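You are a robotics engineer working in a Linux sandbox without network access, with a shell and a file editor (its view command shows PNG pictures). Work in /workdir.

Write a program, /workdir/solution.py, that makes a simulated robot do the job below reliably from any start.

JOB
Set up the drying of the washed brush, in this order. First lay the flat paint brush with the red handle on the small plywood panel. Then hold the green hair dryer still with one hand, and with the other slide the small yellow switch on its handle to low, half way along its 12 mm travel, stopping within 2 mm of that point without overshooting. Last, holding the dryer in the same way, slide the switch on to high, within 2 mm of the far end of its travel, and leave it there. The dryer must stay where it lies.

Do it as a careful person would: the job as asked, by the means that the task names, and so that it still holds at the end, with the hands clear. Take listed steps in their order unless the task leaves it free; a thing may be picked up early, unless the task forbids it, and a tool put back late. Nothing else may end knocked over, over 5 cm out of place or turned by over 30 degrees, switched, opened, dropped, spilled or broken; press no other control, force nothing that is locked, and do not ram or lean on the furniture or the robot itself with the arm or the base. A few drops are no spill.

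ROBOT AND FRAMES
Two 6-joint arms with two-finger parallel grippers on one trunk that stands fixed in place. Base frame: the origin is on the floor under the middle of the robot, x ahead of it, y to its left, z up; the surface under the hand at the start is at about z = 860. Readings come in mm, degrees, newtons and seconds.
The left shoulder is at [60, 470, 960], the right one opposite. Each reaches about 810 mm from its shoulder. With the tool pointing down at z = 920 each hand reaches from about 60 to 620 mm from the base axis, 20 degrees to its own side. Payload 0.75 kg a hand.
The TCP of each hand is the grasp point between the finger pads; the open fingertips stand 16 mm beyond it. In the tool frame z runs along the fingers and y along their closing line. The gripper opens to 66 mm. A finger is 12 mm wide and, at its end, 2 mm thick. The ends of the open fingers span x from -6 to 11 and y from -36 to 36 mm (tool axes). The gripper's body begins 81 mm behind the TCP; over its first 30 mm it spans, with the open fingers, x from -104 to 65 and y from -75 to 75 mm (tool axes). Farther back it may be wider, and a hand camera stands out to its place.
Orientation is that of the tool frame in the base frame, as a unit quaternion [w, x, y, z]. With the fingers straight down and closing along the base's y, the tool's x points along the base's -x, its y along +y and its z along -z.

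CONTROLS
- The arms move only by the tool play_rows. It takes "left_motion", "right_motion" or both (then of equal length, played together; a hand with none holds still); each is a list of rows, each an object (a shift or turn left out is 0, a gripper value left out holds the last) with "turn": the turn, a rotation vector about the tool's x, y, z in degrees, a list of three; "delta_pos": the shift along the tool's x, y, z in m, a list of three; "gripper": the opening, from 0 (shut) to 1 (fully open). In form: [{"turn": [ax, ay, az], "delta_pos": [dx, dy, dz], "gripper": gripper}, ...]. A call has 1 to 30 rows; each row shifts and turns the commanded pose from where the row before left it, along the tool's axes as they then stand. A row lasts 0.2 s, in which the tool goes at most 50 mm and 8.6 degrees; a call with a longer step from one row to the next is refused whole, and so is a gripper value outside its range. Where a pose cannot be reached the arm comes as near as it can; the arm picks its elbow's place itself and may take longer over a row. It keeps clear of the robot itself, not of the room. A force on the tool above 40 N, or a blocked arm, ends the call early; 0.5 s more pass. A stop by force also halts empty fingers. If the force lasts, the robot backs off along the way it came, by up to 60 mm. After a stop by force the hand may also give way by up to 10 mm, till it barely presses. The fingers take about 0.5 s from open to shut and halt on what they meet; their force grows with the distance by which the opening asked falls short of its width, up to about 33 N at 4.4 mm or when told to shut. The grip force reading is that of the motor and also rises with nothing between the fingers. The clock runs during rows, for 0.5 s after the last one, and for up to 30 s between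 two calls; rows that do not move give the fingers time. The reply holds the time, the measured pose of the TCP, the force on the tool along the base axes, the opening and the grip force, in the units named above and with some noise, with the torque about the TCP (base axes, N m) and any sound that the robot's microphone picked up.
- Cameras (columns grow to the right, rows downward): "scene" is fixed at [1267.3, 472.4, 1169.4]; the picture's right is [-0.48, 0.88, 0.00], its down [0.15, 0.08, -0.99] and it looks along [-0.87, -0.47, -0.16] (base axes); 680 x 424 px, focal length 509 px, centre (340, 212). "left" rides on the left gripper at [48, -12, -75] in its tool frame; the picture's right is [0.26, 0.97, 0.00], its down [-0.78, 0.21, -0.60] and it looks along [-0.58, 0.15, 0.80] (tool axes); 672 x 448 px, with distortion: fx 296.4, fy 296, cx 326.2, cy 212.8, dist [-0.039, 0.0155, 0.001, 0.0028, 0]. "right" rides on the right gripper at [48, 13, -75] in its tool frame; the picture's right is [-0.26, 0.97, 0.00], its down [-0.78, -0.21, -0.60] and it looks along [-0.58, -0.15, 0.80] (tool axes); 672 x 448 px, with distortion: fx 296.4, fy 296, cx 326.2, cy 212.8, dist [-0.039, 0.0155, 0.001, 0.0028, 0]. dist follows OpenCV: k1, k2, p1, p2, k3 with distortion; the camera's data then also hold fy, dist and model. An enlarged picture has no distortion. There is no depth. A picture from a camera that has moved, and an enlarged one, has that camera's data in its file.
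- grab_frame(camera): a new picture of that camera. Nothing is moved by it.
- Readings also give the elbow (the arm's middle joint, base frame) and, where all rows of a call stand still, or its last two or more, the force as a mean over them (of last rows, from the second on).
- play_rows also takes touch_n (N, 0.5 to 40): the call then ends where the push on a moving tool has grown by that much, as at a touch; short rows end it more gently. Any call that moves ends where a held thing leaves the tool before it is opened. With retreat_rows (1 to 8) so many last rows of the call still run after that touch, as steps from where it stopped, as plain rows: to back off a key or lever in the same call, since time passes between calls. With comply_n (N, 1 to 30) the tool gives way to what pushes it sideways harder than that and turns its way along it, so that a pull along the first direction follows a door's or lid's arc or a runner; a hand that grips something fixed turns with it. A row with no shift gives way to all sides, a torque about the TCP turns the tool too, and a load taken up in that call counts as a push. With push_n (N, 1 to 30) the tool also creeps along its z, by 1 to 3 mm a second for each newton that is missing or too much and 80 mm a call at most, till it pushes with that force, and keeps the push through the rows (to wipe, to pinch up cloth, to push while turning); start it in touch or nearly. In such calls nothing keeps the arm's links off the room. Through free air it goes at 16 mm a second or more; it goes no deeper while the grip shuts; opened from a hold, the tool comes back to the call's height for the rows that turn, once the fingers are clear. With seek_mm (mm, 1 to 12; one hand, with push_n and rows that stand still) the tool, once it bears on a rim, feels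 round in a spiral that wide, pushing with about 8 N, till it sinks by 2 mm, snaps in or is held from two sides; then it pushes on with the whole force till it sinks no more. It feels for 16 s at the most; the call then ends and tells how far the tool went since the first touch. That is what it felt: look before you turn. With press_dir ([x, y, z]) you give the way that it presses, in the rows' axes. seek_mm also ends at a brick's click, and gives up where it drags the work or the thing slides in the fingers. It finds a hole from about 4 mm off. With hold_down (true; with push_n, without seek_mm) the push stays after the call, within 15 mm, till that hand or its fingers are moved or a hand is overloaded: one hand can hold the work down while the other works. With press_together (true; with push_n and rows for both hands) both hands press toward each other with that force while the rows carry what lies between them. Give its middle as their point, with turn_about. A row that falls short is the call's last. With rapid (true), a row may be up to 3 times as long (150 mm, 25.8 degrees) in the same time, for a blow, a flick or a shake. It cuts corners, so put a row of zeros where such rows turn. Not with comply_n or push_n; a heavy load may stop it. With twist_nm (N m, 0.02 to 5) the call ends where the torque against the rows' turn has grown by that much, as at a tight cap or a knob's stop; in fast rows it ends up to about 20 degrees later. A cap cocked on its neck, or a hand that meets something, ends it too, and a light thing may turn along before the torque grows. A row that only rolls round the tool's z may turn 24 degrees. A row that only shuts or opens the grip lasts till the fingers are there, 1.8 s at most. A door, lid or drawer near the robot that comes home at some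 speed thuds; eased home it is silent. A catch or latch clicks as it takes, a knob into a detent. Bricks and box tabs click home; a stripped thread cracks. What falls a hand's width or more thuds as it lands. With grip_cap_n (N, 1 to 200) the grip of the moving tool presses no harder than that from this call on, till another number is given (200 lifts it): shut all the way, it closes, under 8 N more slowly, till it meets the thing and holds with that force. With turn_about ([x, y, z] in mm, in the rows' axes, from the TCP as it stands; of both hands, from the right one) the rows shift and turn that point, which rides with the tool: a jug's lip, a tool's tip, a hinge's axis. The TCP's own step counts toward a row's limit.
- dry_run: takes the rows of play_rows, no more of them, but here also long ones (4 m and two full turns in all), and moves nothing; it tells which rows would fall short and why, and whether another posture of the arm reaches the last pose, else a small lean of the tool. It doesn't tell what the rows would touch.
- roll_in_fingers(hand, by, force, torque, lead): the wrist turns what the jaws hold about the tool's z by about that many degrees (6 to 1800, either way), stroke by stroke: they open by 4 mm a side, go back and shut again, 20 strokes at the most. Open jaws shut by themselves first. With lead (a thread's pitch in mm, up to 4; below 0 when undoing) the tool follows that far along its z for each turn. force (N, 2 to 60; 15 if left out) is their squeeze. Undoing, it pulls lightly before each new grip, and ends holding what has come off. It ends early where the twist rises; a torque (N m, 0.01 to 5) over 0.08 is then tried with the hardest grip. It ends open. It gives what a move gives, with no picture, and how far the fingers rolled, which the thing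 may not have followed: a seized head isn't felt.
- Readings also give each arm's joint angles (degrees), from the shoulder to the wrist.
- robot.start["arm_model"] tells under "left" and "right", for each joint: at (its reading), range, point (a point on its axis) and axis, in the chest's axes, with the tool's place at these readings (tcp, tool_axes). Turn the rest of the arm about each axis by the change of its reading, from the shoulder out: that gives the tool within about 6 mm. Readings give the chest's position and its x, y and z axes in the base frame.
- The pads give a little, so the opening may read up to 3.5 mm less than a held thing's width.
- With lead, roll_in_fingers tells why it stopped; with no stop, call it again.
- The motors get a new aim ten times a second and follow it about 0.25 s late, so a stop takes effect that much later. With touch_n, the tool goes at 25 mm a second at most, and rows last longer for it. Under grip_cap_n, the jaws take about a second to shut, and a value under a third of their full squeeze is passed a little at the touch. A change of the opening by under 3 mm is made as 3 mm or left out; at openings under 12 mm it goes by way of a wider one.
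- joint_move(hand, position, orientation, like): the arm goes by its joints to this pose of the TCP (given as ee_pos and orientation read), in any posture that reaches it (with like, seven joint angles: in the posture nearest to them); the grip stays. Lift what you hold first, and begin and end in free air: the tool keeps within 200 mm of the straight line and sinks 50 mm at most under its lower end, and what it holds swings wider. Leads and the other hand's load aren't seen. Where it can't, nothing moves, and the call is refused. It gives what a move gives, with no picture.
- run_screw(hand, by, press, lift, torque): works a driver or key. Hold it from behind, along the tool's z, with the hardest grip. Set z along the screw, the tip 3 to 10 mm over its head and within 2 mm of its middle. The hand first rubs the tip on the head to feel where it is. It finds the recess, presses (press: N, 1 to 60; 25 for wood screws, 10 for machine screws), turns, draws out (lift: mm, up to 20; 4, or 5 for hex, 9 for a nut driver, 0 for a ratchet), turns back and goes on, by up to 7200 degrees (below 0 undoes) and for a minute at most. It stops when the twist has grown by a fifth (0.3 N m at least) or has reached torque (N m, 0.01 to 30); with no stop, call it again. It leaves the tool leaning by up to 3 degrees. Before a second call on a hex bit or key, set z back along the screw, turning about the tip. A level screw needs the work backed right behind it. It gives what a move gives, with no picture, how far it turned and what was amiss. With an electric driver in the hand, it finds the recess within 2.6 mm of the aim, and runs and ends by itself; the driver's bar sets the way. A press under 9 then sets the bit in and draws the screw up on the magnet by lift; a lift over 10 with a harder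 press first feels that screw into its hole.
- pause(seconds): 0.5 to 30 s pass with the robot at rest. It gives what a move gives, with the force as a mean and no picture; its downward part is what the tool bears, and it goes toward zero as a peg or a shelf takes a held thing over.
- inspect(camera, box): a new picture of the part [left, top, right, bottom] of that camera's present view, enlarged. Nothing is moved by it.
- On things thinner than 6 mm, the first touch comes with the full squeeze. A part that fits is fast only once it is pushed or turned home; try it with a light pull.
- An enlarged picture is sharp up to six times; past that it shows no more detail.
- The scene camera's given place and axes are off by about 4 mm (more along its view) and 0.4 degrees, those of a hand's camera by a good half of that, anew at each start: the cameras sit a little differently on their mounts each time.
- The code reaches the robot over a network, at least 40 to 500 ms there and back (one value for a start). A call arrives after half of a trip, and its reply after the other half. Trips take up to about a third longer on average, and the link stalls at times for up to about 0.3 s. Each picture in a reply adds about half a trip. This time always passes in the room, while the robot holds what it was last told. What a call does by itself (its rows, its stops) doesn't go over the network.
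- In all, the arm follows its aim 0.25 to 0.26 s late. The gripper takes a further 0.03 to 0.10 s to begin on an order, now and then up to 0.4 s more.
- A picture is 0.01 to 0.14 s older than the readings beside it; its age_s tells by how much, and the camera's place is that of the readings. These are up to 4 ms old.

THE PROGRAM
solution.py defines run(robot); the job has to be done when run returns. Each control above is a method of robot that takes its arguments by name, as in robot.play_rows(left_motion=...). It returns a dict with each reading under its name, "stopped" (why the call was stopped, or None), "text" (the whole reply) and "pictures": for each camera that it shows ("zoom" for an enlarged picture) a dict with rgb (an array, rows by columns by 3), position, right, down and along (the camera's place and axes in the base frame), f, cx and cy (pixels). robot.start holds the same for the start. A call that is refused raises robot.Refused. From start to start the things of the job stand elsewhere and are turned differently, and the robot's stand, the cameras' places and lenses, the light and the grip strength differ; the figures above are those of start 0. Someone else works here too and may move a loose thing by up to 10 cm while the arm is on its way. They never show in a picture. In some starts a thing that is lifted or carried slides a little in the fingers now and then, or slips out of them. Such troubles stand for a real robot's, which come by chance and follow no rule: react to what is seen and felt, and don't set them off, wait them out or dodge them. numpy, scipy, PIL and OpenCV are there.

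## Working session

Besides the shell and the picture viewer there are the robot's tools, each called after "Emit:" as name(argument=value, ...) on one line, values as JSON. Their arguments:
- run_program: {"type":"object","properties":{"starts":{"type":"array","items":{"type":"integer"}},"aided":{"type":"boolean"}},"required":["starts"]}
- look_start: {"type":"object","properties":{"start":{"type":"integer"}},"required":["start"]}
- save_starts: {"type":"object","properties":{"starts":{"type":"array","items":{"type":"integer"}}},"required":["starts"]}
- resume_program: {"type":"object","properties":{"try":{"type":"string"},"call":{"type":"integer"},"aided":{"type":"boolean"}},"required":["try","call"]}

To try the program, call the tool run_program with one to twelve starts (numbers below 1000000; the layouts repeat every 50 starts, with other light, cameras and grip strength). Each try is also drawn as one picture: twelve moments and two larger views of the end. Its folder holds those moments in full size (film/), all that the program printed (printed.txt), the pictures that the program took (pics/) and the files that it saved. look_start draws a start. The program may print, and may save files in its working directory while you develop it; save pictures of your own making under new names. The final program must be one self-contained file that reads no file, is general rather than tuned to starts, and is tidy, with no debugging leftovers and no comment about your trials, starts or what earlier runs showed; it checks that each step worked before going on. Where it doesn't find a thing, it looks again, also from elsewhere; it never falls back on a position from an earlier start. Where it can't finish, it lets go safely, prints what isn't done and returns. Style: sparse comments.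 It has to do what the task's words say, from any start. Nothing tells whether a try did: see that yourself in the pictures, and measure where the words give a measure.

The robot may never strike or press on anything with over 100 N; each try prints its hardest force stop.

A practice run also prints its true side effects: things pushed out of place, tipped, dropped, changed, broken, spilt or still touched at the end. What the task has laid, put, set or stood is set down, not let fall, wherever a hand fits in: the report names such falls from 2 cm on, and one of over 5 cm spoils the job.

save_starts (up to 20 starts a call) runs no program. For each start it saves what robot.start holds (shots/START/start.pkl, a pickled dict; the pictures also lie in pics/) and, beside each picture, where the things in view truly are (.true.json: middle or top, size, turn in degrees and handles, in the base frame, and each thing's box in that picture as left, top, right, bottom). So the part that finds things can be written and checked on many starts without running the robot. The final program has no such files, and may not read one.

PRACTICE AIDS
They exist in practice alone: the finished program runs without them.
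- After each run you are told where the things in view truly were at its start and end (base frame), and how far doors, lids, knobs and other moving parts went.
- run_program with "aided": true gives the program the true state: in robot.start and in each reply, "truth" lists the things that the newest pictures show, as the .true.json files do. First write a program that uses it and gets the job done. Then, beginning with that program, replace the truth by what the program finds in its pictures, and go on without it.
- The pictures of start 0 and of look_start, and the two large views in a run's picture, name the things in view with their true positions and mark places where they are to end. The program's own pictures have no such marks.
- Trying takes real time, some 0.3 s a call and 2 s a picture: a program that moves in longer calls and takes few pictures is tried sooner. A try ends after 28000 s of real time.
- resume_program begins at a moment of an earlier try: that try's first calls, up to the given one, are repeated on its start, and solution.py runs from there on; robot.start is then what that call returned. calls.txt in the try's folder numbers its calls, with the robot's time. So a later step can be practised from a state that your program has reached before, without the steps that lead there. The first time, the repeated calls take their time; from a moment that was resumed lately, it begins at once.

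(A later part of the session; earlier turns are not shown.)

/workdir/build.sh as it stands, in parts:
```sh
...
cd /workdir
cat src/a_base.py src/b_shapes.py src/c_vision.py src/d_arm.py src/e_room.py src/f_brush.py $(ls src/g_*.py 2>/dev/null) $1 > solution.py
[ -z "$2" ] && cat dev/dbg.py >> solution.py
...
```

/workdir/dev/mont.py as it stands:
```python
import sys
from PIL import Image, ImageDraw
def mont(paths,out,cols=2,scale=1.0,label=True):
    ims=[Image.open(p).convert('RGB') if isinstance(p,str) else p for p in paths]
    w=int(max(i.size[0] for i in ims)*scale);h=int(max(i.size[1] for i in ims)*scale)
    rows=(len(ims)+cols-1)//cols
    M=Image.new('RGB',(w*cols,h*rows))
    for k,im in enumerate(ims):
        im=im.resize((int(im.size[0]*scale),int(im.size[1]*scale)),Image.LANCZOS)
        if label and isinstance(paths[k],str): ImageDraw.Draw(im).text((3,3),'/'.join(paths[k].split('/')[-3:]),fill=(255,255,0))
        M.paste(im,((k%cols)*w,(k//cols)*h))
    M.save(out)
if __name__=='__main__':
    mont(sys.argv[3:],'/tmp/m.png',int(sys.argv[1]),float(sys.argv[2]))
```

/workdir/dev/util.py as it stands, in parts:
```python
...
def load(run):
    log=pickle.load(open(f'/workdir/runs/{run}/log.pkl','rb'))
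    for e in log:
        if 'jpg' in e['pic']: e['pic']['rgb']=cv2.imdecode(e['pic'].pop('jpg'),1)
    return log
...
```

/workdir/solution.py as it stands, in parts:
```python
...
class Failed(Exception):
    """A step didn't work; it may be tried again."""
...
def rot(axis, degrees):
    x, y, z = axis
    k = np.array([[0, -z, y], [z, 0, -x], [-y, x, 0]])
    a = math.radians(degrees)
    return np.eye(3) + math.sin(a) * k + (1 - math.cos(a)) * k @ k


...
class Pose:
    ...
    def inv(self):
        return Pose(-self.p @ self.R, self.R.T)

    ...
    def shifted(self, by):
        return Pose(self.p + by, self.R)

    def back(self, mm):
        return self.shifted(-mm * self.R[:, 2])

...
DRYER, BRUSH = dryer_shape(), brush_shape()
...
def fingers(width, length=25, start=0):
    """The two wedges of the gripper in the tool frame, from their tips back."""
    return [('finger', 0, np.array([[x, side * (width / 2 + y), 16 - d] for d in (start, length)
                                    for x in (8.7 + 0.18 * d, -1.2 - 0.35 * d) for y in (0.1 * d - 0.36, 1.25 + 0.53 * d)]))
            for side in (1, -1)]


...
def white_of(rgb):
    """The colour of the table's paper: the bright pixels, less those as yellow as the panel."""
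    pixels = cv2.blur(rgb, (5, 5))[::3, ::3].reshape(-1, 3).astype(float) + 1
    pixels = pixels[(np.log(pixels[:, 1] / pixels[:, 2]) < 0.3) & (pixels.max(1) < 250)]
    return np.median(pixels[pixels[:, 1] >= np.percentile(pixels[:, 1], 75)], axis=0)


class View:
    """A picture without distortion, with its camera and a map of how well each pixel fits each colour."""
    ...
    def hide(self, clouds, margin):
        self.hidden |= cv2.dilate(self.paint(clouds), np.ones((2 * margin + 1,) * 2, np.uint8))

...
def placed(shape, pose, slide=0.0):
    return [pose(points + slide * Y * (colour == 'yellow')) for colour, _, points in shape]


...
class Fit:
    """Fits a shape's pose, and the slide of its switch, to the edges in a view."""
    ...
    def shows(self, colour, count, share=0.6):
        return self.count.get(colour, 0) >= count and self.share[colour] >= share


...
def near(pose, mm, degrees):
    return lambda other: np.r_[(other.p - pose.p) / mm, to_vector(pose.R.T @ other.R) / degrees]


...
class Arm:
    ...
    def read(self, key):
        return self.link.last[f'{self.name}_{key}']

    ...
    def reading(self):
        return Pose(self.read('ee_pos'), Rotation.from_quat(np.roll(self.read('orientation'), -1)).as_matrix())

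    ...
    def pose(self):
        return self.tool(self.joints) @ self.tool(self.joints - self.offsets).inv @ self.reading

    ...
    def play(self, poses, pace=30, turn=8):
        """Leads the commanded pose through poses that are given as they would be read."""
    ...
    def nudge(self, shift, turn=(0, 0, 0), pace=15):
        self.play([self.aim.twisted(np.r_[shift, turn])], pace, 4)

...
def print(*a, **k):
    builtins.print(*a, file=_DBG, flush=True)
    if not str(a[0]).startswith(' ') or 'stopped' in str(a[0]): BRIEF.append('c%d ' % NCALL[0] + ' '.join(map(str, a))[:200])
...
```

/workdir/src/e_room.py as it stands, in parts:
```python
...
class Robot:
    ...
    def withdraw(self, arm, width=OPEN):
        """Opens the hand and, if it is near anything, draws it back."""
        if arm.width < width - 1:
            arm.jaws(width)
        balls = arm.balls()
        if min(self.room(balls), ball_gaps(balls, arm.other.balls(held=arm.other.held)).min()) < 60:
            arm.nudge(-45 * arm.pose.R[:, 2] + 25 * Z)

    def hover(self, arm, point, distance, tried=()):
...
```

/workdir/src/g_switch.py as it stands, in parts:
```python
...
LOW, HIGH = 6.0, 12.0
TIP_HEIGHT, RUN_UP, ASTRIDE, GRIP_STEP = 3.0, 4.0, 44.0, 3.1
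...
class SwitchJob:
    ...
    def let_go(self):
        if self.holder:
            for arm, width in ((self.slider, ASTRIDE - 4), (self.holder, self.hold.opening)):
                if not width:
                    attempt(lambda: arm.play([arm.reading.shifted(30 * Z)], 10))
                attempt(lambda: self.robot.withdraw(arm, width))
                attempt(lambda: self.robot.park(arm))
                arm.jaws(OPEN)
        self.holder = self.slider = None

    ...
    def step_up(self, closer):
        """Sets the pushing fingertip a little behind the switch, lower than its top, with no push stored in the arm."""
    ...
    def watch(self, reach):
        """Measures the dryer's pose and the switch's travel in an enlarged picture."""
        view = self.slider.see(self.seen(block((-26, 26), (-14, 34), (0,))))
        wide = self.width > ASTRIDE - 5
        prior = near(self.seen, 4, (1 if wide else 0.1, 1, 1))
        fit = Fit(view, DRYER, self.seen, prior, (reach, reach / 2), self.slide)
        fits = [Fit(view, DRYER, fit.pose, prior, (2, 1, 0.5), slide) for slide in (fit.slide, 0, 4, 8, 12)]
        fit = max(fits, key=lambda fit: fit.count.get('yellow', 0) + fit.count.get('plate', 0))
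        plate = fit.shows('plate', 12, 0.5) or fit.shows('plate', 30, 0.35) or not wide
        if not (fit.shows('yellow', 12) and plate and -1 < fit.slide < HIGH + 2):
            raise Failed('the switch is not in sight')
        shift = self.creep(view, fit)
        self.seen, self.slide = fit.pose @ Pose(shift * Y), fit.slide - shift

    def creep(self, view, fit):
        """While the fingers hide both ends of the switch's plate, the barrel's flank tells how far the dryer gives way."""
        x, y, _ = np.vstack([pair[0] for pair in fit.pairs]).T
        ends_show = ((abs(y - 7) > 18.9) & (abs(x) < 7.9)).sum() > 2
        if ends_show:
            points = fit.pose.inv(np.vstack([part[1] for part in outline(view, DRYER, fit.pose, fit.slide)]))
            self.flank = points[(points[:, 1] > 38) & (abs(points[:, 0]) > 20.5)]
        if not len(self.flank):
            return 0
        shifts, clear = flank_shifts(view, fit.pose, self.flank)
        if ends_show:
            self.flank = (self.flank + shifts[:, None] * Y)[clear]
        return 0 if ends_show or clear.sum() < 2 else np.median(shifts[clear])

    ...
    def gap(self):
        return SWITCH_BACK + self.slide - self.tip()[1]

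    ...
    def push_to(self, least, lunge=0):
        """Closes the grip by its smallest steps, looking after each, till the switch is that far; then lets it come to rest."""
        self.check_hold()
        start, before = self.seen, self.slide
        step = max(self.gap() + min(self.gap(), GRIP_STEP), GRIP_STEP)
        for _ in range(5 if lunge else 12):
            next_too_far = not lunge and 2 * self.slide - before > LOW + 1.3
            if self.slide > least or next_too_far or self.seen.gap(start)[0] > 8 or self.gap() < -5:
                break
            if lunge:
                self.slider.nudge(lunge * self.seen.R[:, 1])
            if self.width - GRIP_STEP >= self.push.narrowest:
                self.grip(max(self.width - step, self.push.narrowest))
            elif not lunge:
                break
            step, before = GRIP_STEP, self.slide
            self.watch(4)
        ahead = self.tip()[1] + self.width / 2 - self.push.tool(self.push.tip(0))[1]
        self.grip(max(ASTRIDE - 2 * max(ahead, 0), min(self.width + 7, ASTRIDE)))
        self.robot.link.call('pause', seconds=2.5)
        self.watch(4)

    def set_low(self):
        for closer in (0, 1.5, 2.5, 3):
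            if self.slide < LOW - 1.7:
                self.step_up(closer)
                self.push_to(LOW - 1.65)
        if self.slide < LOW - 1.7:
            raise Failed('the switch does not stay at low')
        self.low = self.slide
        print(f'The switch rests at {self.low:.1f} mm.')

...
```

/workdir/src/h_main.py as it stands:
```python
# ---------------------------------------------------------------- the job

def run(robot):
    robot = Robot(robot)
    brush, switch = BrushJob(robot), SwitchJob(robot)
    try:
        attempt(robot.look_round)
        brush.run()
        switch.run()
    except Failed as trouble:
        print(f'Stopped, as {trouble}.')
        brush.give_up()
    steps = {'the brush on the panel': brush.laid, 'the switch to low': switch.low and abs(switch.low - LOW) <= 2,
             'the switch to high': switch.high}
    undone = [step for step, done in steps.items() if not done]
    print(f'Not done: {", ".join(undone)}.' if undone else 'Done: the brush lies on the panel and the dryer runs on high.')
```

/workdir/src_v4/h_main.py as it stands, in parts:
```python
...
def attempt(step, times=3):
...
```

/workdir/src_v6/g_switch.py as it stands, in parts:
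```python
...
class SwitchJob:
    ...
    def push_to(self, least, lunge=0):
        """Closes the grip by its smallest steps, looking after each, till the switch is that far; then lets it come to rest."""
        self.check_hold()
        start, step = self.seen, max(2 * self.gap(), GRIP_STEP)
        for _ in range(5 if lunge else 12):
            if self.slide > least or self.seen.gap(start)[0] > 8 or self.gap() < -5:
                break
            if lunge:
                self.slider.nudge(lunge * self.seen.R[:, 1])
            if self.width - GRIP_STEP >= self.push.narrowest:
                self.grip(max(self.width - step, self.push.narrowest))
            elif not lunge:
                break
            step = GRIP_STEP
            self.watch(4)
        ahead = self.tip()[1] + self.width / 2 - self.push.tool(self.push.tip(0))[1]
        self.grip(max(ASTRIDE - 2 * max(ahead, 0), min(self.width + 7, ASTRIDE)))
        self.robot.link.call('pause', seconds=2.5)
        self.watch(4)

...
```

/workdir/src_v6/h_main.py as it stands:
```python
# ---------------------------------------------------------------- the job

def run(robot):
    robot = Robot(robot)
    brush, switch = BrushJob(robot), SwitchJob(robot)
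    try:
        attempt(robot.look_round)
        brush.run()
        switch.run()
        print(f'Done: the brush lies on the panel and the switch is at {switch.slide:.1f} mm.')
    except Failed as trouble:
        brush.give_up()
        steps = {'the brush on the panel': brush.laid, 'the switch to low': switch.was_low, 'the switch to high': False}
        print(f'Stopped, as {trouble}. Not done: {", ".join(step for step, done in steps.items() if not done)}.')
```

Emit:
run_program(starts=[25,26,28,29,71,75,76,78,79,128], aided=true)

```text
start 25: the program ran to its end; ended at 300 s after 185 calls; force stops 0; side effects: none; picture: runs/029_start25/film.png
truly, at the start (base frame, mm): paint brush middle [554.0, -420.0, 868.0], turned 145.0 degrees; plywood painting panel middle [521.0, 125.0, 869.0], turned -83.0 degrees; hair dryer middle [532.0, -169.0, 891.0], turned 104.0 degrees; hair dryer switch middle [537.0, -125.0, 910.0], slid to -0.0 (shut 0.0, open 12.0); spray can cap middle [685.0, 500.0, 1034.0], turned -80.0 degrees; spray nozzle middle [647.0, 672.0, 1008.0], slid to -0.0 (shut 0.0, open 3.0); black spray can middle [685.0, 500.0, 943.0], turned -80.0 degrees; webbing spray can middle [647.0, 672.0, 929.0], turned -53.0 degrees; spray can cap middle [820.0, 465.0, 1034.0], turned -105.0 degrees; extractor fan pull cord middle [-148.0, -799.0, 1385.0], slid to -0.0 (shut 0.0, open 12.0)
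truly, at the end (base frame, mm): paint brush middle [525.0, 188.0, 886.0], turned -82.0 degrees; plywood painting panel middle [520.0, 184.0, 869.0], turned -81.0 degrees; hair dryer middle [530.0, -171.0, 891.0], turned 104.0 degrees; hair dryer switch middle [523.0, -129.0, 912.0], slid to 12.0 (shut 0.0, open 12.0); spray can cap middle [685.0, 500.0, 1034.0], turned -80.0 degrees; black spray can middle [685.0, 500.0, 943.0], turned -80.0 degrees
truly, parts that move: hair dryer switch slides from 0 (shut) to 12 (open) mm: -0 at the start, -0 to 12 on the way, 12 at the end; spray nozzle slides from 0 (shut) to 3 (open) mm: -0 at the start, -0 to -0 on the way, -0 at the end; extractor fan pull cord slides from 0 (shut) to 12 (open) mm: -0 at the start, -0 to -0 on the way, -0 at the end
right ferrule | left handle | laid c79 | hold left 0/0 | s=4.2/4.3 | s=4.9/5.0 | c166 The switch rests at 4.9 mm. | s=11.9/12.0 | c178 The switch rests at 11.9 mm. | c185 Done: the brush lies on the panel and the dryer runs on high.

start 26: the program ran to its end; ended at 211 s after 138 calls; force stops 0; side effects: none; picture: runs/029_start26/film.png
truly, at the start (base frame, mm): paint brush middle [439.0, -408.0, 868.0], turned -76.0 degrees; plywood painting panel middle [457.0, 225.0, 869.0], turned -109.0 degrees; hair dryer middle [436.0, -109.0, 891.0], turned 50.0 degrees; hair dryer impeller middle [421.0, -24.0, 900.0], turned to -1.5 degrees (shut 0.0, open 360.0)
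truly, at the end (base frame, mm): paint brush middle [461.0, 231.0, 886.0], turned 84.0 degrees; plywood painting panel middle [457.0, 225.0, 869.0], turned -109.0 degrees; hair dryer middle [435.0, -105.0, 891.0], turned 50.0 degrees; hair dryer switch middle [464.0, -75.0, 912.0], slid to 12.0 (shut 0.0, open 12.0); spray can cap middle [635.0, 500.0, 1034.0], turned -80.0 degrees; black spray can middle [635.0, 500.0, 943.0], turned -80.0 degrees; spray nozzle middle [597.0, 672.0, 1008.0], slid to -0.0 (shut 0.0, open 3.0); webbing spray can middle [597.0, 672.0, 929.0], turned -53.0 degrees; spray can cap middle [770.0, 465.0, 1034.0], turned -105.0 degrees
truly, parts that move: hair dryer impeller turns from 0 (shut) to 360 (open) degrees: -1.5 at the start, -1.5 to 240348 on the way, 240348 at the end; hair dryer switch slides from 0 (shut) to 12 (open) mm: -0 at the start, -0 to 12 on the way, 12 at the end; spray nozzle slides from 0 (shut) to 3 (open) mm: -0 at the start, -0 to -0 on the way, -0 at the end
right handle | left ferrule | laid c76 | hold left 54/55 | s=5.3/5.4 | c119 The switch rests at 5.3 mm. | s=11.8/12.0 | c131 The switch rests at 11.8 mm. | c138 Done: the brush lies on the panel and the dryer runs on high.

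start 28: the program ran to its end; ended at 215 s after 143 calls; force stops 0; side effects: none; picture: runs/029_start28/film.png
truly, at the start (base frame, mm): paint brush middle [533.0, -438.0, 868.0], turned -58.0 degrees; plywood painting panel middle [429.0, 216.0, 869.0], turned 165.0 degrees; hair dryer middle [457.0, -67.0, 892.0], turned -134.0 degrees; hair dryer switch middle [416.0, -87.0, 911.0], slid to -0.0 (shut 0.0, open 12.0)
truly, at the end (base frame, mm): paint brush middle [431.0, 229.0, 886.0], turned 10.0 degrees; plywood painting panel middle [429.0, 216.0, 869.0], turned 165.0 degrees; hair dryer middle [449.0, -68.0, 892.0], turned -127.0 degrees; hair dryer switch middle [421.0, -100.0, 912.0], slid to 12.0 (shut 0.0, open 12.0); hair dryer impeller middle [468.0, -152.0, 900.0], turned to 300036.7 degrees (shut 0.0, open 360.0)
truly, parts that move: hair dryer switch slides from 0 (shut) to 12 (open) mm: -0 at the start, -0 to 12 on the way, 12 at the end; hair dryer impeller turns from 0 (shut) to 360 (open) degrees: -0.7 at the start, -0.7 to 300037 on the way, 300037 at the end
right handle | left ferrule | laid c76 | hold left 54/57 | s=8.0/7.9 | c121 The switch rests at 8.0 mm. | s=12.2/12.0 | c136 The switch rests at 11.9 mm. | c143 Done: the brush lies on the panel and the dryer runs on high.

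start 29: the program ran to its end; ended at 224 s after 149 calls; force stops 0; side effects: none; picture: runs/029_start29/film.png
truly, at the start (base frame, mm): paint brush middle [432.0, -365.0, 868.0], turned -42.0 degrees; plywood painting panel middle [487.0, 232.0, 869.0], turned 100.0 degrees; hair dryer middle [455.0, -152.0, 891.0], turned 88.0 degrees; hair dryer switch middle [472.0, -110.0, 911.0], slid to -0.0 (shut 0.0, open 12.0)
truly, at the end (base frame, mm): paint brush middle [498.0, 243.0, 886.0], turned -77.0 degrees; plywood painting panel middle [494.0, 234.0, 869.0], turned 99.0 degrees; hair dryer middle [454.0, -151.0, 891.0], turned 87.0 degrees; hair dryer switch middle [460.0, -110.0, 912.0], slid to 12.0 (shut 0.0, open 12.0); hair dryer impeller middle [391.0, -92.0, 900.0], turned to 308891.9 degrees (shut 0.0, open 360.0)
truly, parts that move: hair dryer switch slides from 0 (shut) to 12 (open) mm: -0 at the start, -0 to 12 on the way, 12 at the end; hair dryer impeller turns from 0 (shut) to 360 (open) degrees: -1.6 at the start, -1.6 to 308892 on the way, 308892 at the end
right ferrule | left handle | laid c79 | hold right 54/56 | s=5.7/5.5 | c124 The switch rests at 5.7 mm. | s=12.1/12.0 | c142 The switch rests at 12.0 mm. | c149 Done: the brush lies on the panel and the dryer runs on high.

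start 71: the program ran to its end; ended at 233 s after 158 calls; force stops 0; side effects: none; picture: runs/029_start71/film.png
truly, at the start (base frame, mm): paint brush middle [453.0, -377.0, 868.0], turned 151.0 degrees; plywood painting panel middle [442.0, 181.0, 869.0], turned 160.0 degrees; hair dryer middle [370.0, -118.0, 891.0], turned 10.0 degrees; hair dryer switch middle [414.0, -126.0, 910.0], slid to -0.0 (shut 0.0, open 12.0); hair dryer impeller middle [415.0, -44.0, 900.0], turned to -0.6 degrees (shut 0.0, open 360.0)
truly, at the end (base frame, mm): paint brush middle [447.0, 258.0, 886.0], turned 162.0 degrees; plywood painting panel middle [450.0, 255.0, 869.0], turned 161.0 degrees; hair dryer middle [372.0, -119.0, 891.0], turned 10.0 degrees; hair dryer switch middle [414.0, -115.0, 912.0], slid to 12.0 (shut 0.0, open 12.0)
truly, parts that move: hair dryer switch slides from 0 (shut) to 12 (open) mm: -0 at the start, -0 to 12 on the way, 12 at the end; hair dryer impeller turns from 0 (shut) to 360 (open) degrees: -0.6 at the start, -0.6 to 258565 on the way, 258565 at the end
right handle | left ferrule | laid c93 | hold left 54/56 | s=5.9/5.8 | c136 The switch rests at 5.9 mm. | s=12.0/12.0 | c151 The switch rests at 12.0 mm. | c158 Done: the brush lies on the panel and the dryer runs on high.

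start 75: the program ran to its end; ended at 242 s after 169 calls; force stops 0; side effects: none; picture: runs/029_start75/film.png
truly, at the start (base frame, mm): paint brush middle [554.0, -420.0, 868.0], turned 145.0 degrees; plywood painting panel middle [521.0, 125.0, 869.0], turned -83.0 degrees; hair dryer middle [532.0, -169.0, 891.0], turned 104.0 degrees; hair dryer switch middle [537.0, -125.0, 910.0], slid to -0.0 (shut 0.0, open 12.0)
truly, at the end (base frame, mm): paint brush middle [521.0, 125.0, 886.0], turned -83.0 degrees; plywood painting panel middle [523.0, 125.0, 869.0], turned -84.0 degrees; hair dryer middle [529.0, -172.0, 891.0], turned 103.0 degrees; hair dryer switch middle [522.0, -130.0, 912.0], slid to 12.0 (shut 0.0, open 12.0)
truly, parts that move: hair dryer switch slides from 0 (shut) to 12 (open) mm: -0 at the start, -0 to 12 on the way, 12 at the end
right ferrule | left handle | laid c71 | hold left 0/0 | s=5.5/5.4 | c148 The switch rests at 5.5 mm. | s=12.1/12.0 | c162 The switch rests at 12.2 mm. | c169 Done: the brush lies on the panel and the dryer runs on high.

start 76: the program ran to its end; ended at 219 s after 152 calls; force stops 0; side effects: none; picture: runs/029_start76/film.png
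truly, at the start (base frame, mm): paint brush middle [439.0, -408.0, 868.0], turned -76.0 degrees; plywood painting panel middle [457.0, 225.0, 869.0], turned -109.0 degrees; hair dryer middle [436.0, -109.0, 891.0], turned 50.0 degrees; hair dryer switch middle [475.0, -86.0, 911.0], slid to -0.0 (shut 0.0, open 12.0)
truly, at the end (base frame, mm): paint brush middle [459.0, 231.0, 886.0], turned 84.0 degrees; plywood painting panel middle [459.0, 225.0, 869.0], turned -110.0 degrees; hair dryer middle [434.0, -109.0, 891.0], turned 49.0 degrees; hair dryer switch middle [464.0, -79.0, 912.0], slid to 12.0 (shut 0.0, open 12.0)
truly, parts that move: hair dryer switch slides from 0 (shut) to 12 (open) mm: -0 at the start, -0 to 12 on the way, 12 at the end; spray nozzle slides from 0 (shut) to 3 (open) mm: -0 at the start, -0 to -0 on the way, -0 at the end
right handle | left ferrule | laid c76 | hold left 54/56 | s=5.5/5.5 | c123 The switch rests at 5.5 mm. | s=11.9/12.0 | c144 The switch rests at 12.0 mm. | c152 Done: the brush lies on the panel and the dryer runs on high.

start 78: the program ran to its end; ended at 244 s after 149 calls; force stops 0; side effects: none; picture: runs/029_start78/film.png
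truly, at the start (base frame, mm): paint brush middle [533.0, -438.0, 868.0], turned -58.0 degrees; plywood painting panel middle [429.0, 216.0, 869.0], turned 165.0 degrees; hair dryer middle [457.0, -67.0, 892.0], turned -134.0 degrees; hair dryer switch middle [416.0, -87.0, 911.0], slid to -0.0 (shut 0.0, open 12.0)
truly, at the end (base frame, mm): paint brush middle [423.0, 222.0, 886.0], turned 167.0 degrees; plywood painting panel middle [428.0, 214.0, 869.0], turned 166.0 degrees; hair dryer middle [450.0, -69.0, 892.0], turned -127.0 degrees; hair dryer switch middle [422.0, -101.0, 913.0], slid to 12.0 (shut 0.0, open 12.0); hair dryer impeller middle [469.0, -154.0, 900.0], turned to 319764.7 degrees (shut 0.0, open 360.0)
truly, parts that move: hair dryer switch slides from 0 (shut) to 12 (open) mm: -0 at the start, -0 to 12 on the way, 12 at the end; hair dryer impeller turns from 0 (shut) to 360 (open) degrees: -0.7 at the start, -0.7 to 319765 on the way, 319765 at the end
right handle | left ferrule | laid c82 | hold left 54/57 | s=7.2/7.3 | c127 The switch rests at 7.2 mm. | s=11.9/12.0 | c142 The switch rests at 11.9 mm. | c149 Done: the brush lies on the panel and the dryer runs on high.

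start 79: the program ran to its end; ended at 226 s after 151 calls; force stops 0; side effects: none; picture: runs/029_start79/film.png
truly, at the start (base frame, mm): paint brush middle [432.0, -365.0, 868.0], turned -42.0 degrees; plywood painting panel middle [487.0, 232.0, 869.0], turned 100.0 degrees; hair dryer middle [455.0, -152.0, 891.0], turned 88.0 degrees; hair dryer switch middle [472.0, -111.0, 911.0], slid to -0.0 (shut 0.0, open 12.0); hair dryer impeller middle [391.0, -93.0, 900.0], turned to -1.6 degrees (shut 0.0, open 360.0)
truly, at the end (base frame, mm): paint brush middle [493.0, 239.0, 886.0], turned -77.0 degrees; plywood painting panel middle [486.0, 232.0, 869.0], turned 100.0 degrees; hair dryer middle [454.0, -151.0, 891.0], turned 87.0 degrees; hair dryer switch middle [459.0, -110.0, 912.0], slid to 12.0 (shut 0.0, open 12.0); spray can cap middle [635.0, 550.0, 1034.0], turned -80.0 degrees; black spray can middle [635.0, 550.0, 943.0], turned -80.0 degrees; spray nozzle middle [597.0, 722.0, 1008.0], slid to -0.0 (shut 0.0, open 3.0); webbing spray can middle [597.0, 722.0, 929.0], turned -53.0 degrees; hair dryer impeller middle [391.0, -92.0, 900.0], turned to 313067.9 degrees (shut 0.0, open 360.0); spray can cap middle [770.0, 515.0, 1034.0], turned -105.0 degrees
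truly, parts that move: hair dryer switch slides from 0 (shut) to 12 (open) mm: -0 at the start, -0 to 12 on the way, 12 at the end; hair dryer impeller turns from 0 (shut) to 360 (open) degrees: -1.6 at the start, -1.6 to 313068 on the way, 313068 at the end; spray nozzle slides from 0 (shut) to 3 (open) mm: -0 at the start, -0 to -0 on the way, -0 at the end
right ferrule | left handle | laid c82 | hold right 54/57 | s=5.3/5.2 | c126 The switch rests at 5.3 mm. | s=12.1/12.0 | c144 The switch rests at 12.0 mm. | c151 Done: the brush lies on the panel and the dryer runs on high.

start 128: the program ran to its end; ended at 235 s after 153 calls; force stops 0; side effects: none; picture: runs/029_start128/film.png
truly, at the start (base frame, mm): paint brush middle [533.0, -438.0, 868.0], turned -58.0 degrees; plywood painting panel middle [429.0, 216.0, 869.0], turned 165.0 degrees; hair dryer middle [457.0, -67.0, 892.0], turned -134.0 degrees; hair dryer switch middle [416.0, -87.0, 911.0], slid to -0.0 (shut 0.0, open 12.0); hair dryer impeller middle [465.0, -153.0, 900.0], turned to -0.7 degrees (shut 0.0, open 360.0)
truly, at the end (base frame, mm): paint brush middle [430.0, 217.0, 886.0], turned -13.0 degrees; plywood painting panel middle [427.0, 210.0, 869.0], turned 167.0 degrees; hair dryer middle [451.0, -71.0, 892.0], turned -127.0 degrees; hair dryer switch middle [423.0, -103.0, 912.0], slid to 12.0 (shut 0.0, open 12.0); hair dryer impeller middle [470.0, -156.0, 900.0], turned to 301836.8 degrees (shut 0.0, open 360.0); spray can cap middle [770.0, 465.0, 1034.0], turned -105.0 degrees
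truly, parts that move: hair dryer switch slides from 0 (shut) to 12 (open) mm: -0 at the start, -0 to 12 on the way, 12 at the end; hair dryer impeller turns from 0 (shut) to 360 (open) degrees: -0.7 at the start, -0.7 to 301837 on the way, 301837 at the end
right ferrule | left handle | laid c82 | hold left 54/57 | s=5.3/5.3 | c132 The switch rests at 5.3 mm. | s=12.0/12.0 | c146 The switch rests at 12.0 mm. | c153 Done: the brush lies on the panel and the dryer runs on high.
```

```bash
cd /workdir && for s in 28 78; do echo == $s; sed -n '/ plan c/,$p' runs/029_start$s/dbg.txt | cut -c1-220; done
```

```text
== 28
 plan c76-83 5.6s holder left w 54 cost 1.1 at [-111.7   77.2  -14.2] z [ 0.5  0.6 -0.6] push 0.1 x [ 1.   0.  -0.1] z [-0.1 -0.  -1. ]
 go c83-84 0.0s left [-33.1  40.8  67.3 -62.7  42.9 -28.1] miss [ 2.3  0.6 -8.7] w 66.0
  f019 c85 fit dryer [417.8 -88.4 912.6] -133.1 up [0.1 7.9] err [ 0.5 -1.9  6.4 -0.2 -0.1  0.9] {'green': (89, 0.95)}
 settle c85-88 0.0s left miss [ 0.2  0.7  0.5 -0.1  0.3 -0.2] lag [-1.1  2.6  3.8]
  f020 c89 fit dryer [418.5 -88.1 911.2] -133.5 up [0.5 7.9] err [ 1.2 -1.6  5.  -0.5  0.2  0.5] {'green': (85, 0.89)}
 settle c89-92 0.0s left miss [ 0.1 -0.  -0.9 -0.1  0.1 -0.1] lag [2.3 2.2 6.1]
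 jaws c92-93 0.0s left (0, 16) w 56.8 F 16.3
 take_hold c83-93 0.5s None
 jaws c93-94 0.0s right (44.0,) w 44.0 F 0.0
 go c94-95 0.0s right [50.5 25.7 61.6 -8.2 85.   2.5] miss [ 2.9  4.  -0.7] w 44.0
  f021 c96 fit dryer [418.9 -88.2 908.3] -133.1 up [0.3 7.6] err [ 0.6 -0.7  2.2 -0.2  0.3  0.9] {'yellow': (43, 1.0), 'plate': (71, 0.89), 'green': (113, 0.77)}
 watch c96-97 0.2s w 44.0/44.0 tip [ 19.9 -10.7  96.4] s -0.07 true -0.0 off -10.6 dryer [458.0, -68.0, 892.0] -134.0 8
 settle c97-100 0.0s right miss [-1.1  0.   0.1 -0.2  0.  -0.2] lag [-0.8  0.4  5.8]
 watch c100-101 0.3s w 44.0/44.0 tip [ 6.9 -9.8 41.5] s 0.12 true -0.0 off -9.9 dryer [458.0, -68.0, 892.0] -134.0 8
 settle c101-105 0.0s right miss [-0.1 -0.1  2.4  0.7 -0.5  0.3] lag [-1.4 -0.  -3.5]
 watch c105-106 0.3s w 44.0/44.0 tip [  2.6 -10.9  14. ] s -0.04 true -0.0 off -10.8 dryer [458.0, -68.0, 892.0] -134.0 8
 settle c106-109 0.0s right miss [ 0.1  0.2  1.3 -0.1  0.1 -0.1] lag [-0.3  1.   3.8]
 watch c109-110 0.2s w 44.0/44.0 tip [  0.4 -10.5   1.8] s -0.02 true -0.0 off -10.5 dryer [458.0, -68.0, 892.0] -134.0 8
 jaws c110-111 0.0s right (np.float64(36.938233655711144),) w 37.7 F 1.4
 watch c111-112 0.3s w 36.9/37.7 tip [ 0.8 -5.5  2.1] s 0.57 true 0.5 off -6.1 dryer [458.0, -68.0, 892.0] -134.0 8
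 jaws c112-113 0.0s right (np.float64(33.83823365571114),) w 34.3 F 1.3
 watch c113-114 0.3s w 33.8/34.3 tip [ 1.  -4.2  2.2] s 2.05 true 2.0 off -6.3 dryer [458.0, -68.0, 892.0] -134.0 8
 jaws c114-115 0.0s right (np.float64(30.73823365571114),) w 32.0 F 1.1
 watch c115-116 0.2s w 30.7/32.0 tip [ 1.  -1.7  2.2] s 4.24 true 4.2 off -5.9 dryer [458.0, -68.0, 892.0] -134.0 8
 jaws c116-117 0.0s right (np.float64(27.63823365571114),) w 28.6 F 0.9
 watch c117-118 0.3s w 27.6/28.6 tip [1.  1.5 2. ] s 7.55 true 7.5 off -6.1 dryer [458.0, -68.0, 892.0] -134.0 8
 jaws c118-119 0.0s right (np.float64(36.404890112867406),) w 36.2 F 0.0
 watch c120-121 0.2s w 36.4/36.2 tip [ 0.8 -3.7  2.1] s 7.98 true 7.9 off -11.7 dryer [458.0, -68.0, 892.0] -134.0 8
 push_to c110-121 1.3s None
The switch rests at 8.0 mm.
 jaws c122-123 0.0s right (np.float64(28.1211077558603),) w 28.4 F 0.2
 watch c123-124 0.3s w 28.1/28.4 tip [ 1.6 -0.4  2. ] s 8.08 true 8.0 off -8.5 dryer [458.0, -68.0, 892.0] -134.0 8
 jaws c125-126 0.0s right (np.float64(25.0211077558603),) w 25.4 F 0.0
 watch c126-127 0.3s w 25.0/25.4 tip [1.6 2.  2.4] s 8.50 true 8.2 off -6.5 dryer [458.0, -68.0, 892.0] -134.0 8
   [sound] 129 ['heard: click']
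 jaws c128-129 0.0s right (np.float64(21.921107755860298),) w 21.7 F 0.1
 watch c129-130 0.2s w 21.9/21.7 tip [1.7 5.4 2.6] s 12.37 true 12.0 off -7.0 dryer [458.0, -68.0, 892.0] -134.0 8
 jaws c130-131 0.0s right (np.float64(34.347664076239155),) w 34.6 F 0.1
 watch c132-133 0.3s w 34.3/34.6 tip [ 1.1 -2.2  2.1] s 12.15 true 12.0 off -14.4 dryer [458.0, -68.0, 892.0] -134.0 8
 push_to c121-133 1.0s None
 jaws c133-134 0.0s right (40.0,) w 40.6 F 0.1
 watch c135-136 0.2s w 40.0/40.6 tip [ 6.7 -4.7 11.2] s 11.95 true 12.0 off -16.7 dryer [458.0, -68.0, 892.0] -135.0 8
The switch rests at 11.9 mm.
 go c137-138 0.0s right [ -0.  -16.5  99.8   0.   96.7   0.6] miss [-1.6  0.2  3.6] w 40.6
 jaws c138-139 0.0s right (66.0,) w 66.0 F 0.2
 jaws c139-140 0.0s left (66.0,) w 66.0 F 0.0
 go c141-142 0.0s left [ -0.  -16.5  99.8   0.   96.7 -37.6] miss [-4.4 -2.1  3.3] w 66.0
 jaws c142-143 0.0s left (66.0,) w 66.0 F 0.0
Done: the brush lies on the panel and the dryer runs on high.
== 78
 plan c82-89 6.5s holder left w 54 cost 1.1 at [-111.7   77.2  -14.2] z [ 0.5  0.6 -0.6] push 0.1 x [ 1.   0.  -0.1] z [-0.1 -0.  -1. ]
 go c89-91 0.1s left [-33.   41.8  65.3 -61.9  44.  -28.8] miss [ 0.4  2.5 -6.2] w 65.9
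  f019 c92 fit dryer [418.  -86.9 909.1] -133.7 up [-0.6  7.6] err [ 0.7 -0.4  3.   0.5 -0.4  0.3] {'green': (90, 0.96)}
 settle c92-94 0.0s left miss [-0.6 -1.2 -1.2 -0.1 -0.2 -0.4] lag [0.7 0.8 2.8]
  f020 c95 fit dryer [418.3 -86.6 909.4] -133.8 up [-0.   7.7] err [ 1.  -0.1  3.3  0.  -0.   0.2] {'green': (84, 0.88)}
 settle c95-97 0.0s left miss [ 0.4 -0.9 -0.1 -0.   0.5 -0. ] lag [2.3 1.6 1. ]
 jaws c97-98 0.0s left (0, 16) w 56.9 F 15.0
 take_hold c89-98 0.6s None
 jaws c98-99 0.0s right (44.0,) w 44.1 F 0.1
 go c99-100 0.0s right [50.3 26.  61.3 -8.3 85.1  3. ] miss [ 2.1  3.3 -0.7] w 44.1
  f021 c101 fit dryer [420.4 -87.4 908. ] -133.6 up [-0.   7.3] err [ 2.1 -0.9  1.9  0.3  0.3  0.4] {'yellow': (42, 0.98), 'plate': (76, 0.95), 'green': (106, 0.75)}
 watch c101-102 0.2s w 44.0/44.1 tip [ 18.9 -10.   97. ] s -0.07 true -0.0 off -9.9 dryer [458.0, -67.0, 892.0] -134.0 8
 settle c102-105 0.0s right miss [ 0.7  0.5  2.4  0.2 -0.1 -0.1] lag [-1.7  1.5  3.5]
 watch c105-106 0.3s w 44.0/44.1 tip [  8.5 -11.2  38.5] s -0.04 true -0.0 off -11.1 dryer [458.0, -67.0, 892.0] -134.0 8
 settle c106-109 0.0s right miss [-1.2  0.5  0.7  0.4 -0.1  0.1] lag [-0.2 -3.   0.8]
 watch c109-110 0.3s w 44.0/44.1 tip [ 1.7 -9.9 16.6] s -0.10 true -0.0 off -9.8 dryer [458.0, -67.0, 892.0] -134.0 8
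 settle c110-113 0.0s right miss [-0.7 -0.2  1.3  0.2 -0.1 -0.1] lag [-0.3  0.9  1.8]
 watch c113-114 0.2s w 44.0/44.1 tip [  0.  -10.    1.6] s -0.08 true -0.0 off -9.9 dryer [458.0, -67.0, 892.0] -135.0 8
 jaws c114-115 0.0s right (np.float64(37.517976202686185),) w 37.8 F 0.1
 watch c115-116 0.3s w 37.5/37.8 tip [ 0.3 -7.   1.8] s -0.02 true -0.0 off -7.0 dryer [458.0, -67.0, 892.0] -135.0 8
 jaws c116-117 0.0s right (np.float64(34.417976202686184),) w 34.3 F 1.9
 watch c117-118 0.3s w 34.4/34.3 tip [ 0.5 -4.9  1.8] s 1.48 true 1.5 off -6.4 dryer [458.0, -67.0, 892.0] -135.0 8
 jaws c118-119 0.0s right (np.float64(31.317976202686182),) w 31.6 F 0.6
 watch c119-120 0.3s w 31.3/31.6 tip [ 1.6 -3.5  1.8] s 2.85 true 2.9 off -6.4 dryer [458.0, -67.0, 892.0] -135.0 8
 jaws c120-121 0.0s right (np.float64(28.21797620268618),) w 28.9 F 0.3
 watch c121-122 0.3s w 28.2/28.9 tip [ 1.7 -2.1  2. ] s 4.18 true 4.0 off -6.3 dryer [458.0, -67.0, 892.0] -135.0 8
 jaws c122-123 0.0s right (np.float64(25.11797620268618),) w 24.6 F 0.1
 watch c123-124 0.2s w 25.1/24.6 tip [2.3 0.3 2.3] s 7.43 true 7.2 off -7.1 dryer [458.0, -67.0, 892.0] -135.0 8
 jaws c124-125 0.0s right (np.float64(41.19305790124946),) w 40.6 F 0.0
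 watch c126-127 0.3s w 41.2/40.6 tip [ 1.8 -7.8  1.3] s 7.24 true 7.3 off -15.0 dryer [458.0, -67.0, 892.0] -135.0 8
 push_to c114-127 1.5s None
The switch rests at 7.2 mm.
 jaws c128-129 0.0s right (np.float64(29.574007320609894),) w 29.6 F 0.0
 watch c129-130 0.2s w 29.6/29.6 tip [ 2.2 -0.6  1.9] s 7.31 true 7.3 off -8.0 dryer [458.0, -67.0, 892.0] -135.0 8
 jaws c131-132 0.0s right (np.float64(26.474007320609893),) w 26.9 F 0.0
 watch c132-133 0.3s w 26.5/26.9 tip [2.6 1.  2.1] s 7.38 true 7.4 off -6.4 dryer [458.0, -67.0, 892.0] -135.0 8
   [sound] 135 ['heard: click']
 jaws c134-135 0.0s right (np.float64(23.37400732060989),) w 23.8 F 0.1
 watch c135-136 0.2s w 23.4/23.8 tip [2.3 3.8 2.1] s 12.10 true 12.0 off -8.3 dryer [458.0, -67.0, 892.0] -135.0 8
 jaws c136-137 0.0s right (np.float64(35.9407639792483),) w 35.9 F 0.0
 watch c138-139 0.2s w 35.9/35.9 tip [ 2.3 -3.   1.6] s 11.92 true 12.0 off -14.9 dryer [458.0, -67.0, 892.0] -135.0 8
 push_to c127-139 1.0s None
 jaws c139-140 0.0s right (40.0,) w 39.8 F 0.0
 watch c141-142 0.2s w 40.0/39.8 tip [ 5.5 -2.7 14.7] s 11.94 true 12.0 off -14.6 dryer [458.0, -67.0, 892.0] -135.0 8
The switch rests at 11.9 mm.
 go c143-144 0.0s right [ -0.  -16.5  99.8   0.   96.7   0.7] miss [-2.6 -1.7 -0.1] w 39.8
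 jaws c144-145 0.0s right (66.0,) w 65.5 F 0.1
 jaws c145-146 0.0s left (66.0,) w 65.9 F 0.0
 go c147-148 0.0s left [ -0.  -16.5  99.8   0.   96.7 -38.7] miss [-4.7  0.7  5.4] w 65.9
 jaws c148-149 0.0s left (66.0,) w 65.9 F 0.0
Done: the brush lies on the panel and the dryer runs on high.
```

View /workdir/runs/029_start28/film.png

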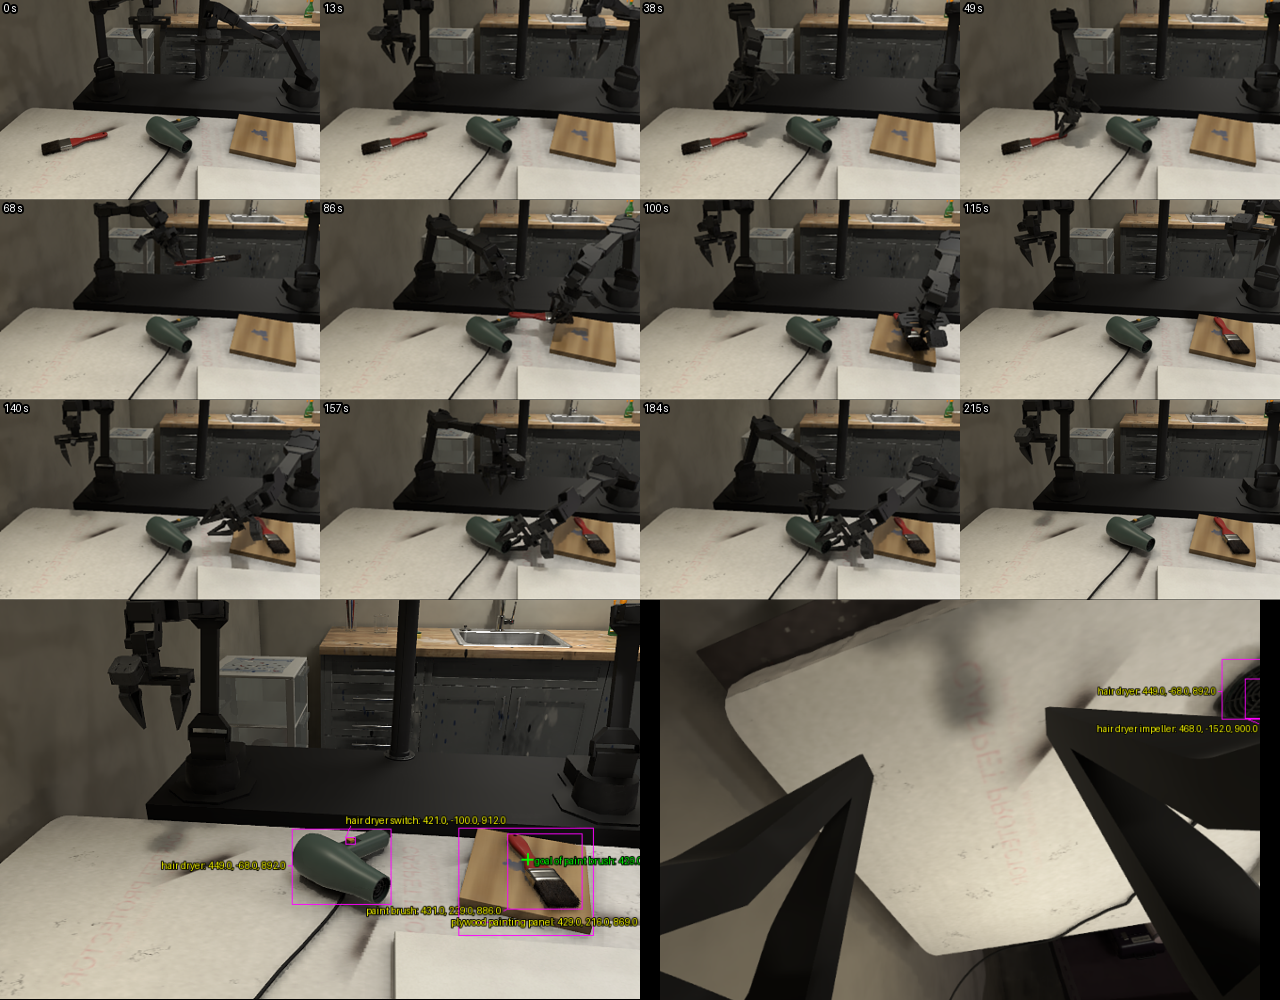

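```bash
cd /workdir && python3 dev/mont.py 2 0.9 runs/028_start25/pics/{168,172,175,178}_zoom.png; for n in 168 172 175 178; do cat runs/028_start25/pics/${n}_zoom.json; echo; done; sed -n 140,156p runs/028_start25/calls.txt
```

```text
{"position": [548.7, -133.0, 1001.2], "right": [0.9695, -0.0478, -0.2406], "down": [-0.0414, -0.9986, 0.0317], "along": [-0.2418, -0.0208, -0.9701], "f": 612.4, "cx": 304.2, "cy": 286.4, "age_s": 0.126}
{"position": [547.8, -132.6, 1001.2], "right": [0.9686, -0.0454, -0.2443], "down": [-0.0388, -0.9987, 0.0322], "along": [-0.2455, -0.0217, -0.9692], "f": 618.3, "cx": 299.6, "cy": 287.0, "age_s": 0.129}
{"position": [546.8, -133.2, 1000.9], "right": [0.9676, -0.0499, -0.2474], "down": [-0.0449, -0.9987, 0.0256], "along": [-0.2484, -0.0136, -0.9686], "f": 609.7, "cx": 291.7, "cy": 284.9, "age_s": 0.132}
{"position": [547.6, -134.4, 1000.7], "right": [0.9686, -0.0568, -0.2421], "down": [-0.0524, -0.9983, 0.0247], "along": [-0.2431, -0.0113, -0.9699], "f": 612.2, "cx": 302.1, "cy": 290.5, "age_s": 0.134}
140 228.0 s play_rows
141 231.4 s pause
142 231.7 s inspect
143 233.2 s play_rows
144 235.1 s play_rows
145 235.5 s inspect
146 237.0 s play_rows
147 238.7 s play_rows
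148 239.1 s inspect
149 241.4 s play_rows
150 244.8 s pause
151 245.2 s inspect
152 247.4 s play_rows
153 251.3 s play_rows
154 253.2 s play_rows
155 255.1 s play_rows
156 256.9 s play_rows
```

View /tmp/m.png

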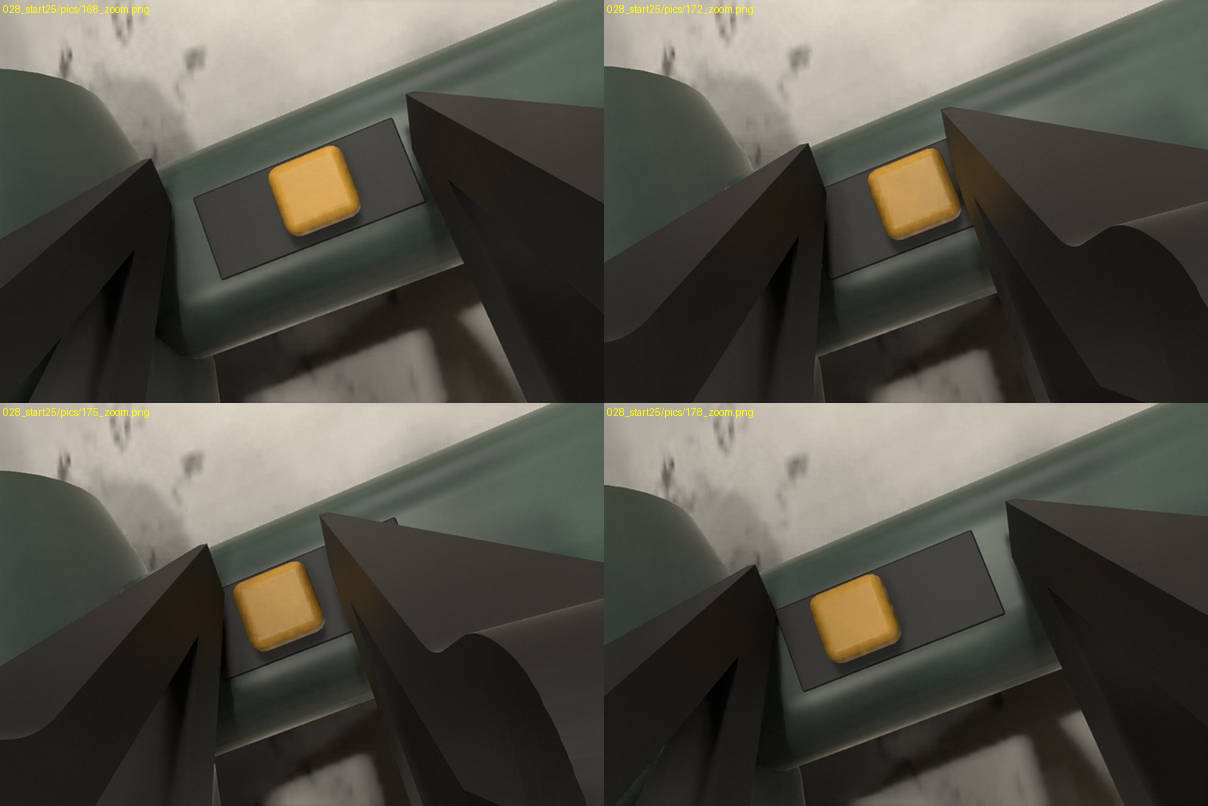

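```bash
cd /workdir && python3 - <<'E'
def sub(p, a, b):
    s=open(p).read(); assert s.count(a)==1, (p,a,s.count(a))
    open(p,'w').write(s.replace(a,b))
p='src/g_switch.py'
sub(p,"""        start, before = self.seen, self.slide
        step = max(self.gap() + min(self.gap(), GRIP_STEP), GRIP_STEP)
        for _ in range(5 if lunge else 12):
            next_too_far = not lunge and 2 * self.slide - before > LOW + 1.3
            if self.slide > least or next_too_far or self.seen.gap(start)[0] > 8 or self.gap() < -5:
""","""        start, step = self.seen, max(self.gap() + min(self.gap(), GRIP_STEP), GRIP_STEP)
        for _ in range(5 if lunge else 12):
            if self.slide > least or self.seen.gap(start)[0] > 8 or self.gap() < -5:
""")
sub(p,"""            step, before = GRIP_STEP, self.slide
""","""            step = GRIP_STEP
""")
sub(p,"""        for closer in (0, 1.5, 2.5, 3):
            if self.slide < LOW - 1.7:
                self.step_up(closer)
                self.push_to(LOW - 1.65)
""","""        \"\"\"Stops early, since the switch may spring ahead on the next step, and begins anew if it falls back.\"\"\"
        for closer in (0, 1.5, 2.5, 1, 3, 2):
            if self.slide < LOW - 1.7:
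                self.step_up(closer)
                self.push_to(max(LOW - 2.1, self.slide + 0.4))
""")
s=open(p).read()
a=s.index("        fit = Fit(view, DRYER, self.seen, prior"); b=s.index("    def creep(")
s=s[:a]+'''        for astray in (0, 5, -5) if wide else (0,):
            fit = Fit(view, DRYER, self.seen @ Pose(astray * Y), prior, (reach, reach / 2), self.slide)
            fits = [Fit(view, DRYER, fit.pose, prior, (2, 1, 0.5), slide) for slide in (fit.slide, 0, 4, 8, 12)]
            fit = max(fits, key=lambda fit: fit.count.get('yellow', 0) + fit.count.get('plate', 0))
            plate = fit.shows('plate', 12, 0.5) or fit.shows('plate', 30, 0.35) or not wide
            if fit.shows('yellow', 12) and plate and -1 < fit.slide < HIGH + 2:
                shift = self.creep(view, fit)
                self.seen, self.slide = fit.pose @ Pose(shift * Y), fit.slide - shift
                return
        raise Failed('the switch is not in sight')

'''+s[b:]
open(p,'w').write(s)
sub(p,"""                if not width:
                    attempt(lambda: arm.play([arm.reading.shifted(30 * Z)], 10))
""","")
p='src/e_room.py'
sub(p,'''        """Opens the hand and, if it is near anything, draws it back."""''','''        """Opens the hand and, if it is near anything, raises it a little so that it doesn't drag, and draws it back."""''')
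sub(p,"""            arm.nudge(-45 * arm.pose.R[:, 2] + 25 * Z)
""","""            arm.play([arm.reading.shifted((12 if width else 30) * Z)], 10)
            arm.nudge(-45 * arm.pose.R[:, 2] + 18 * Z)
""")
E
./build.sh src/h_main.py nodbg && cat > /tmp/r3.py <<'E'
import sys,json,types
sys.path.insert(0,'/workdir')
from solution import *
from PIL import Image
d='/workdir/runs/028_start25/pics/'
def pic(n):
    p=json.load(open(d+n+'.json')); p['rgb']=np.array(Image.open(d+n+'.png').convert('RGB')); return p
white=white_of(pic('000_right')['rgb'])
lensR=np.column_stack([[-0.26,0.97,0],[-0.78,-0.21,-0.6],[-0.58,-0.15,0.8]]); lens=Pose([46,12,-73],Rotation.from_matrix(lensR).as_matrix())
def view(n,w):
    v=View(pic(n+'_zoom'),white); v.hide(placed(fingers(w,62),v.camera@lens.inv),int(3+v.f/100)); return v
t=Pose([537,-125,906],rot(Z,104)@rot(X,7.7))
v=view('168',43)
f=max([Fit(v,DRYER,t.shifted(s),near(t,15,3),(12,8,4,2,1),5) for s in [0*X,8*X,-8*X,8*Y,-8*Y]],key=lambda f:f.count.get('yellow',0)+f.count.get('plate',0))
job=SwitchJob(types.SimpleNamespace(dryer=None)); job.seen,job.slide=f.pose,f.slide
for n,w in (('168',43),('172',25),('175',22),('178',43)):
    job.width=w; job.slider=types.SimpleNamespace(see=lambda *_: view(n,w))
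    try: job.watch(4); print(n,round(job.slide,2),f.pose.inv(job.seen.p).round(1))
    except Failed as e: print(n,e)
E
python3 /tmp/r3.py
```

```text
1412 solution.py
168 4.86 [-0.  0.  0.]
172 6.44 [ 0.1 -0.3  0.5]
175 11.86 [ 0.6 -0.2  0. ]
178 11.95 [ 0.3  5.  -0.3]
```

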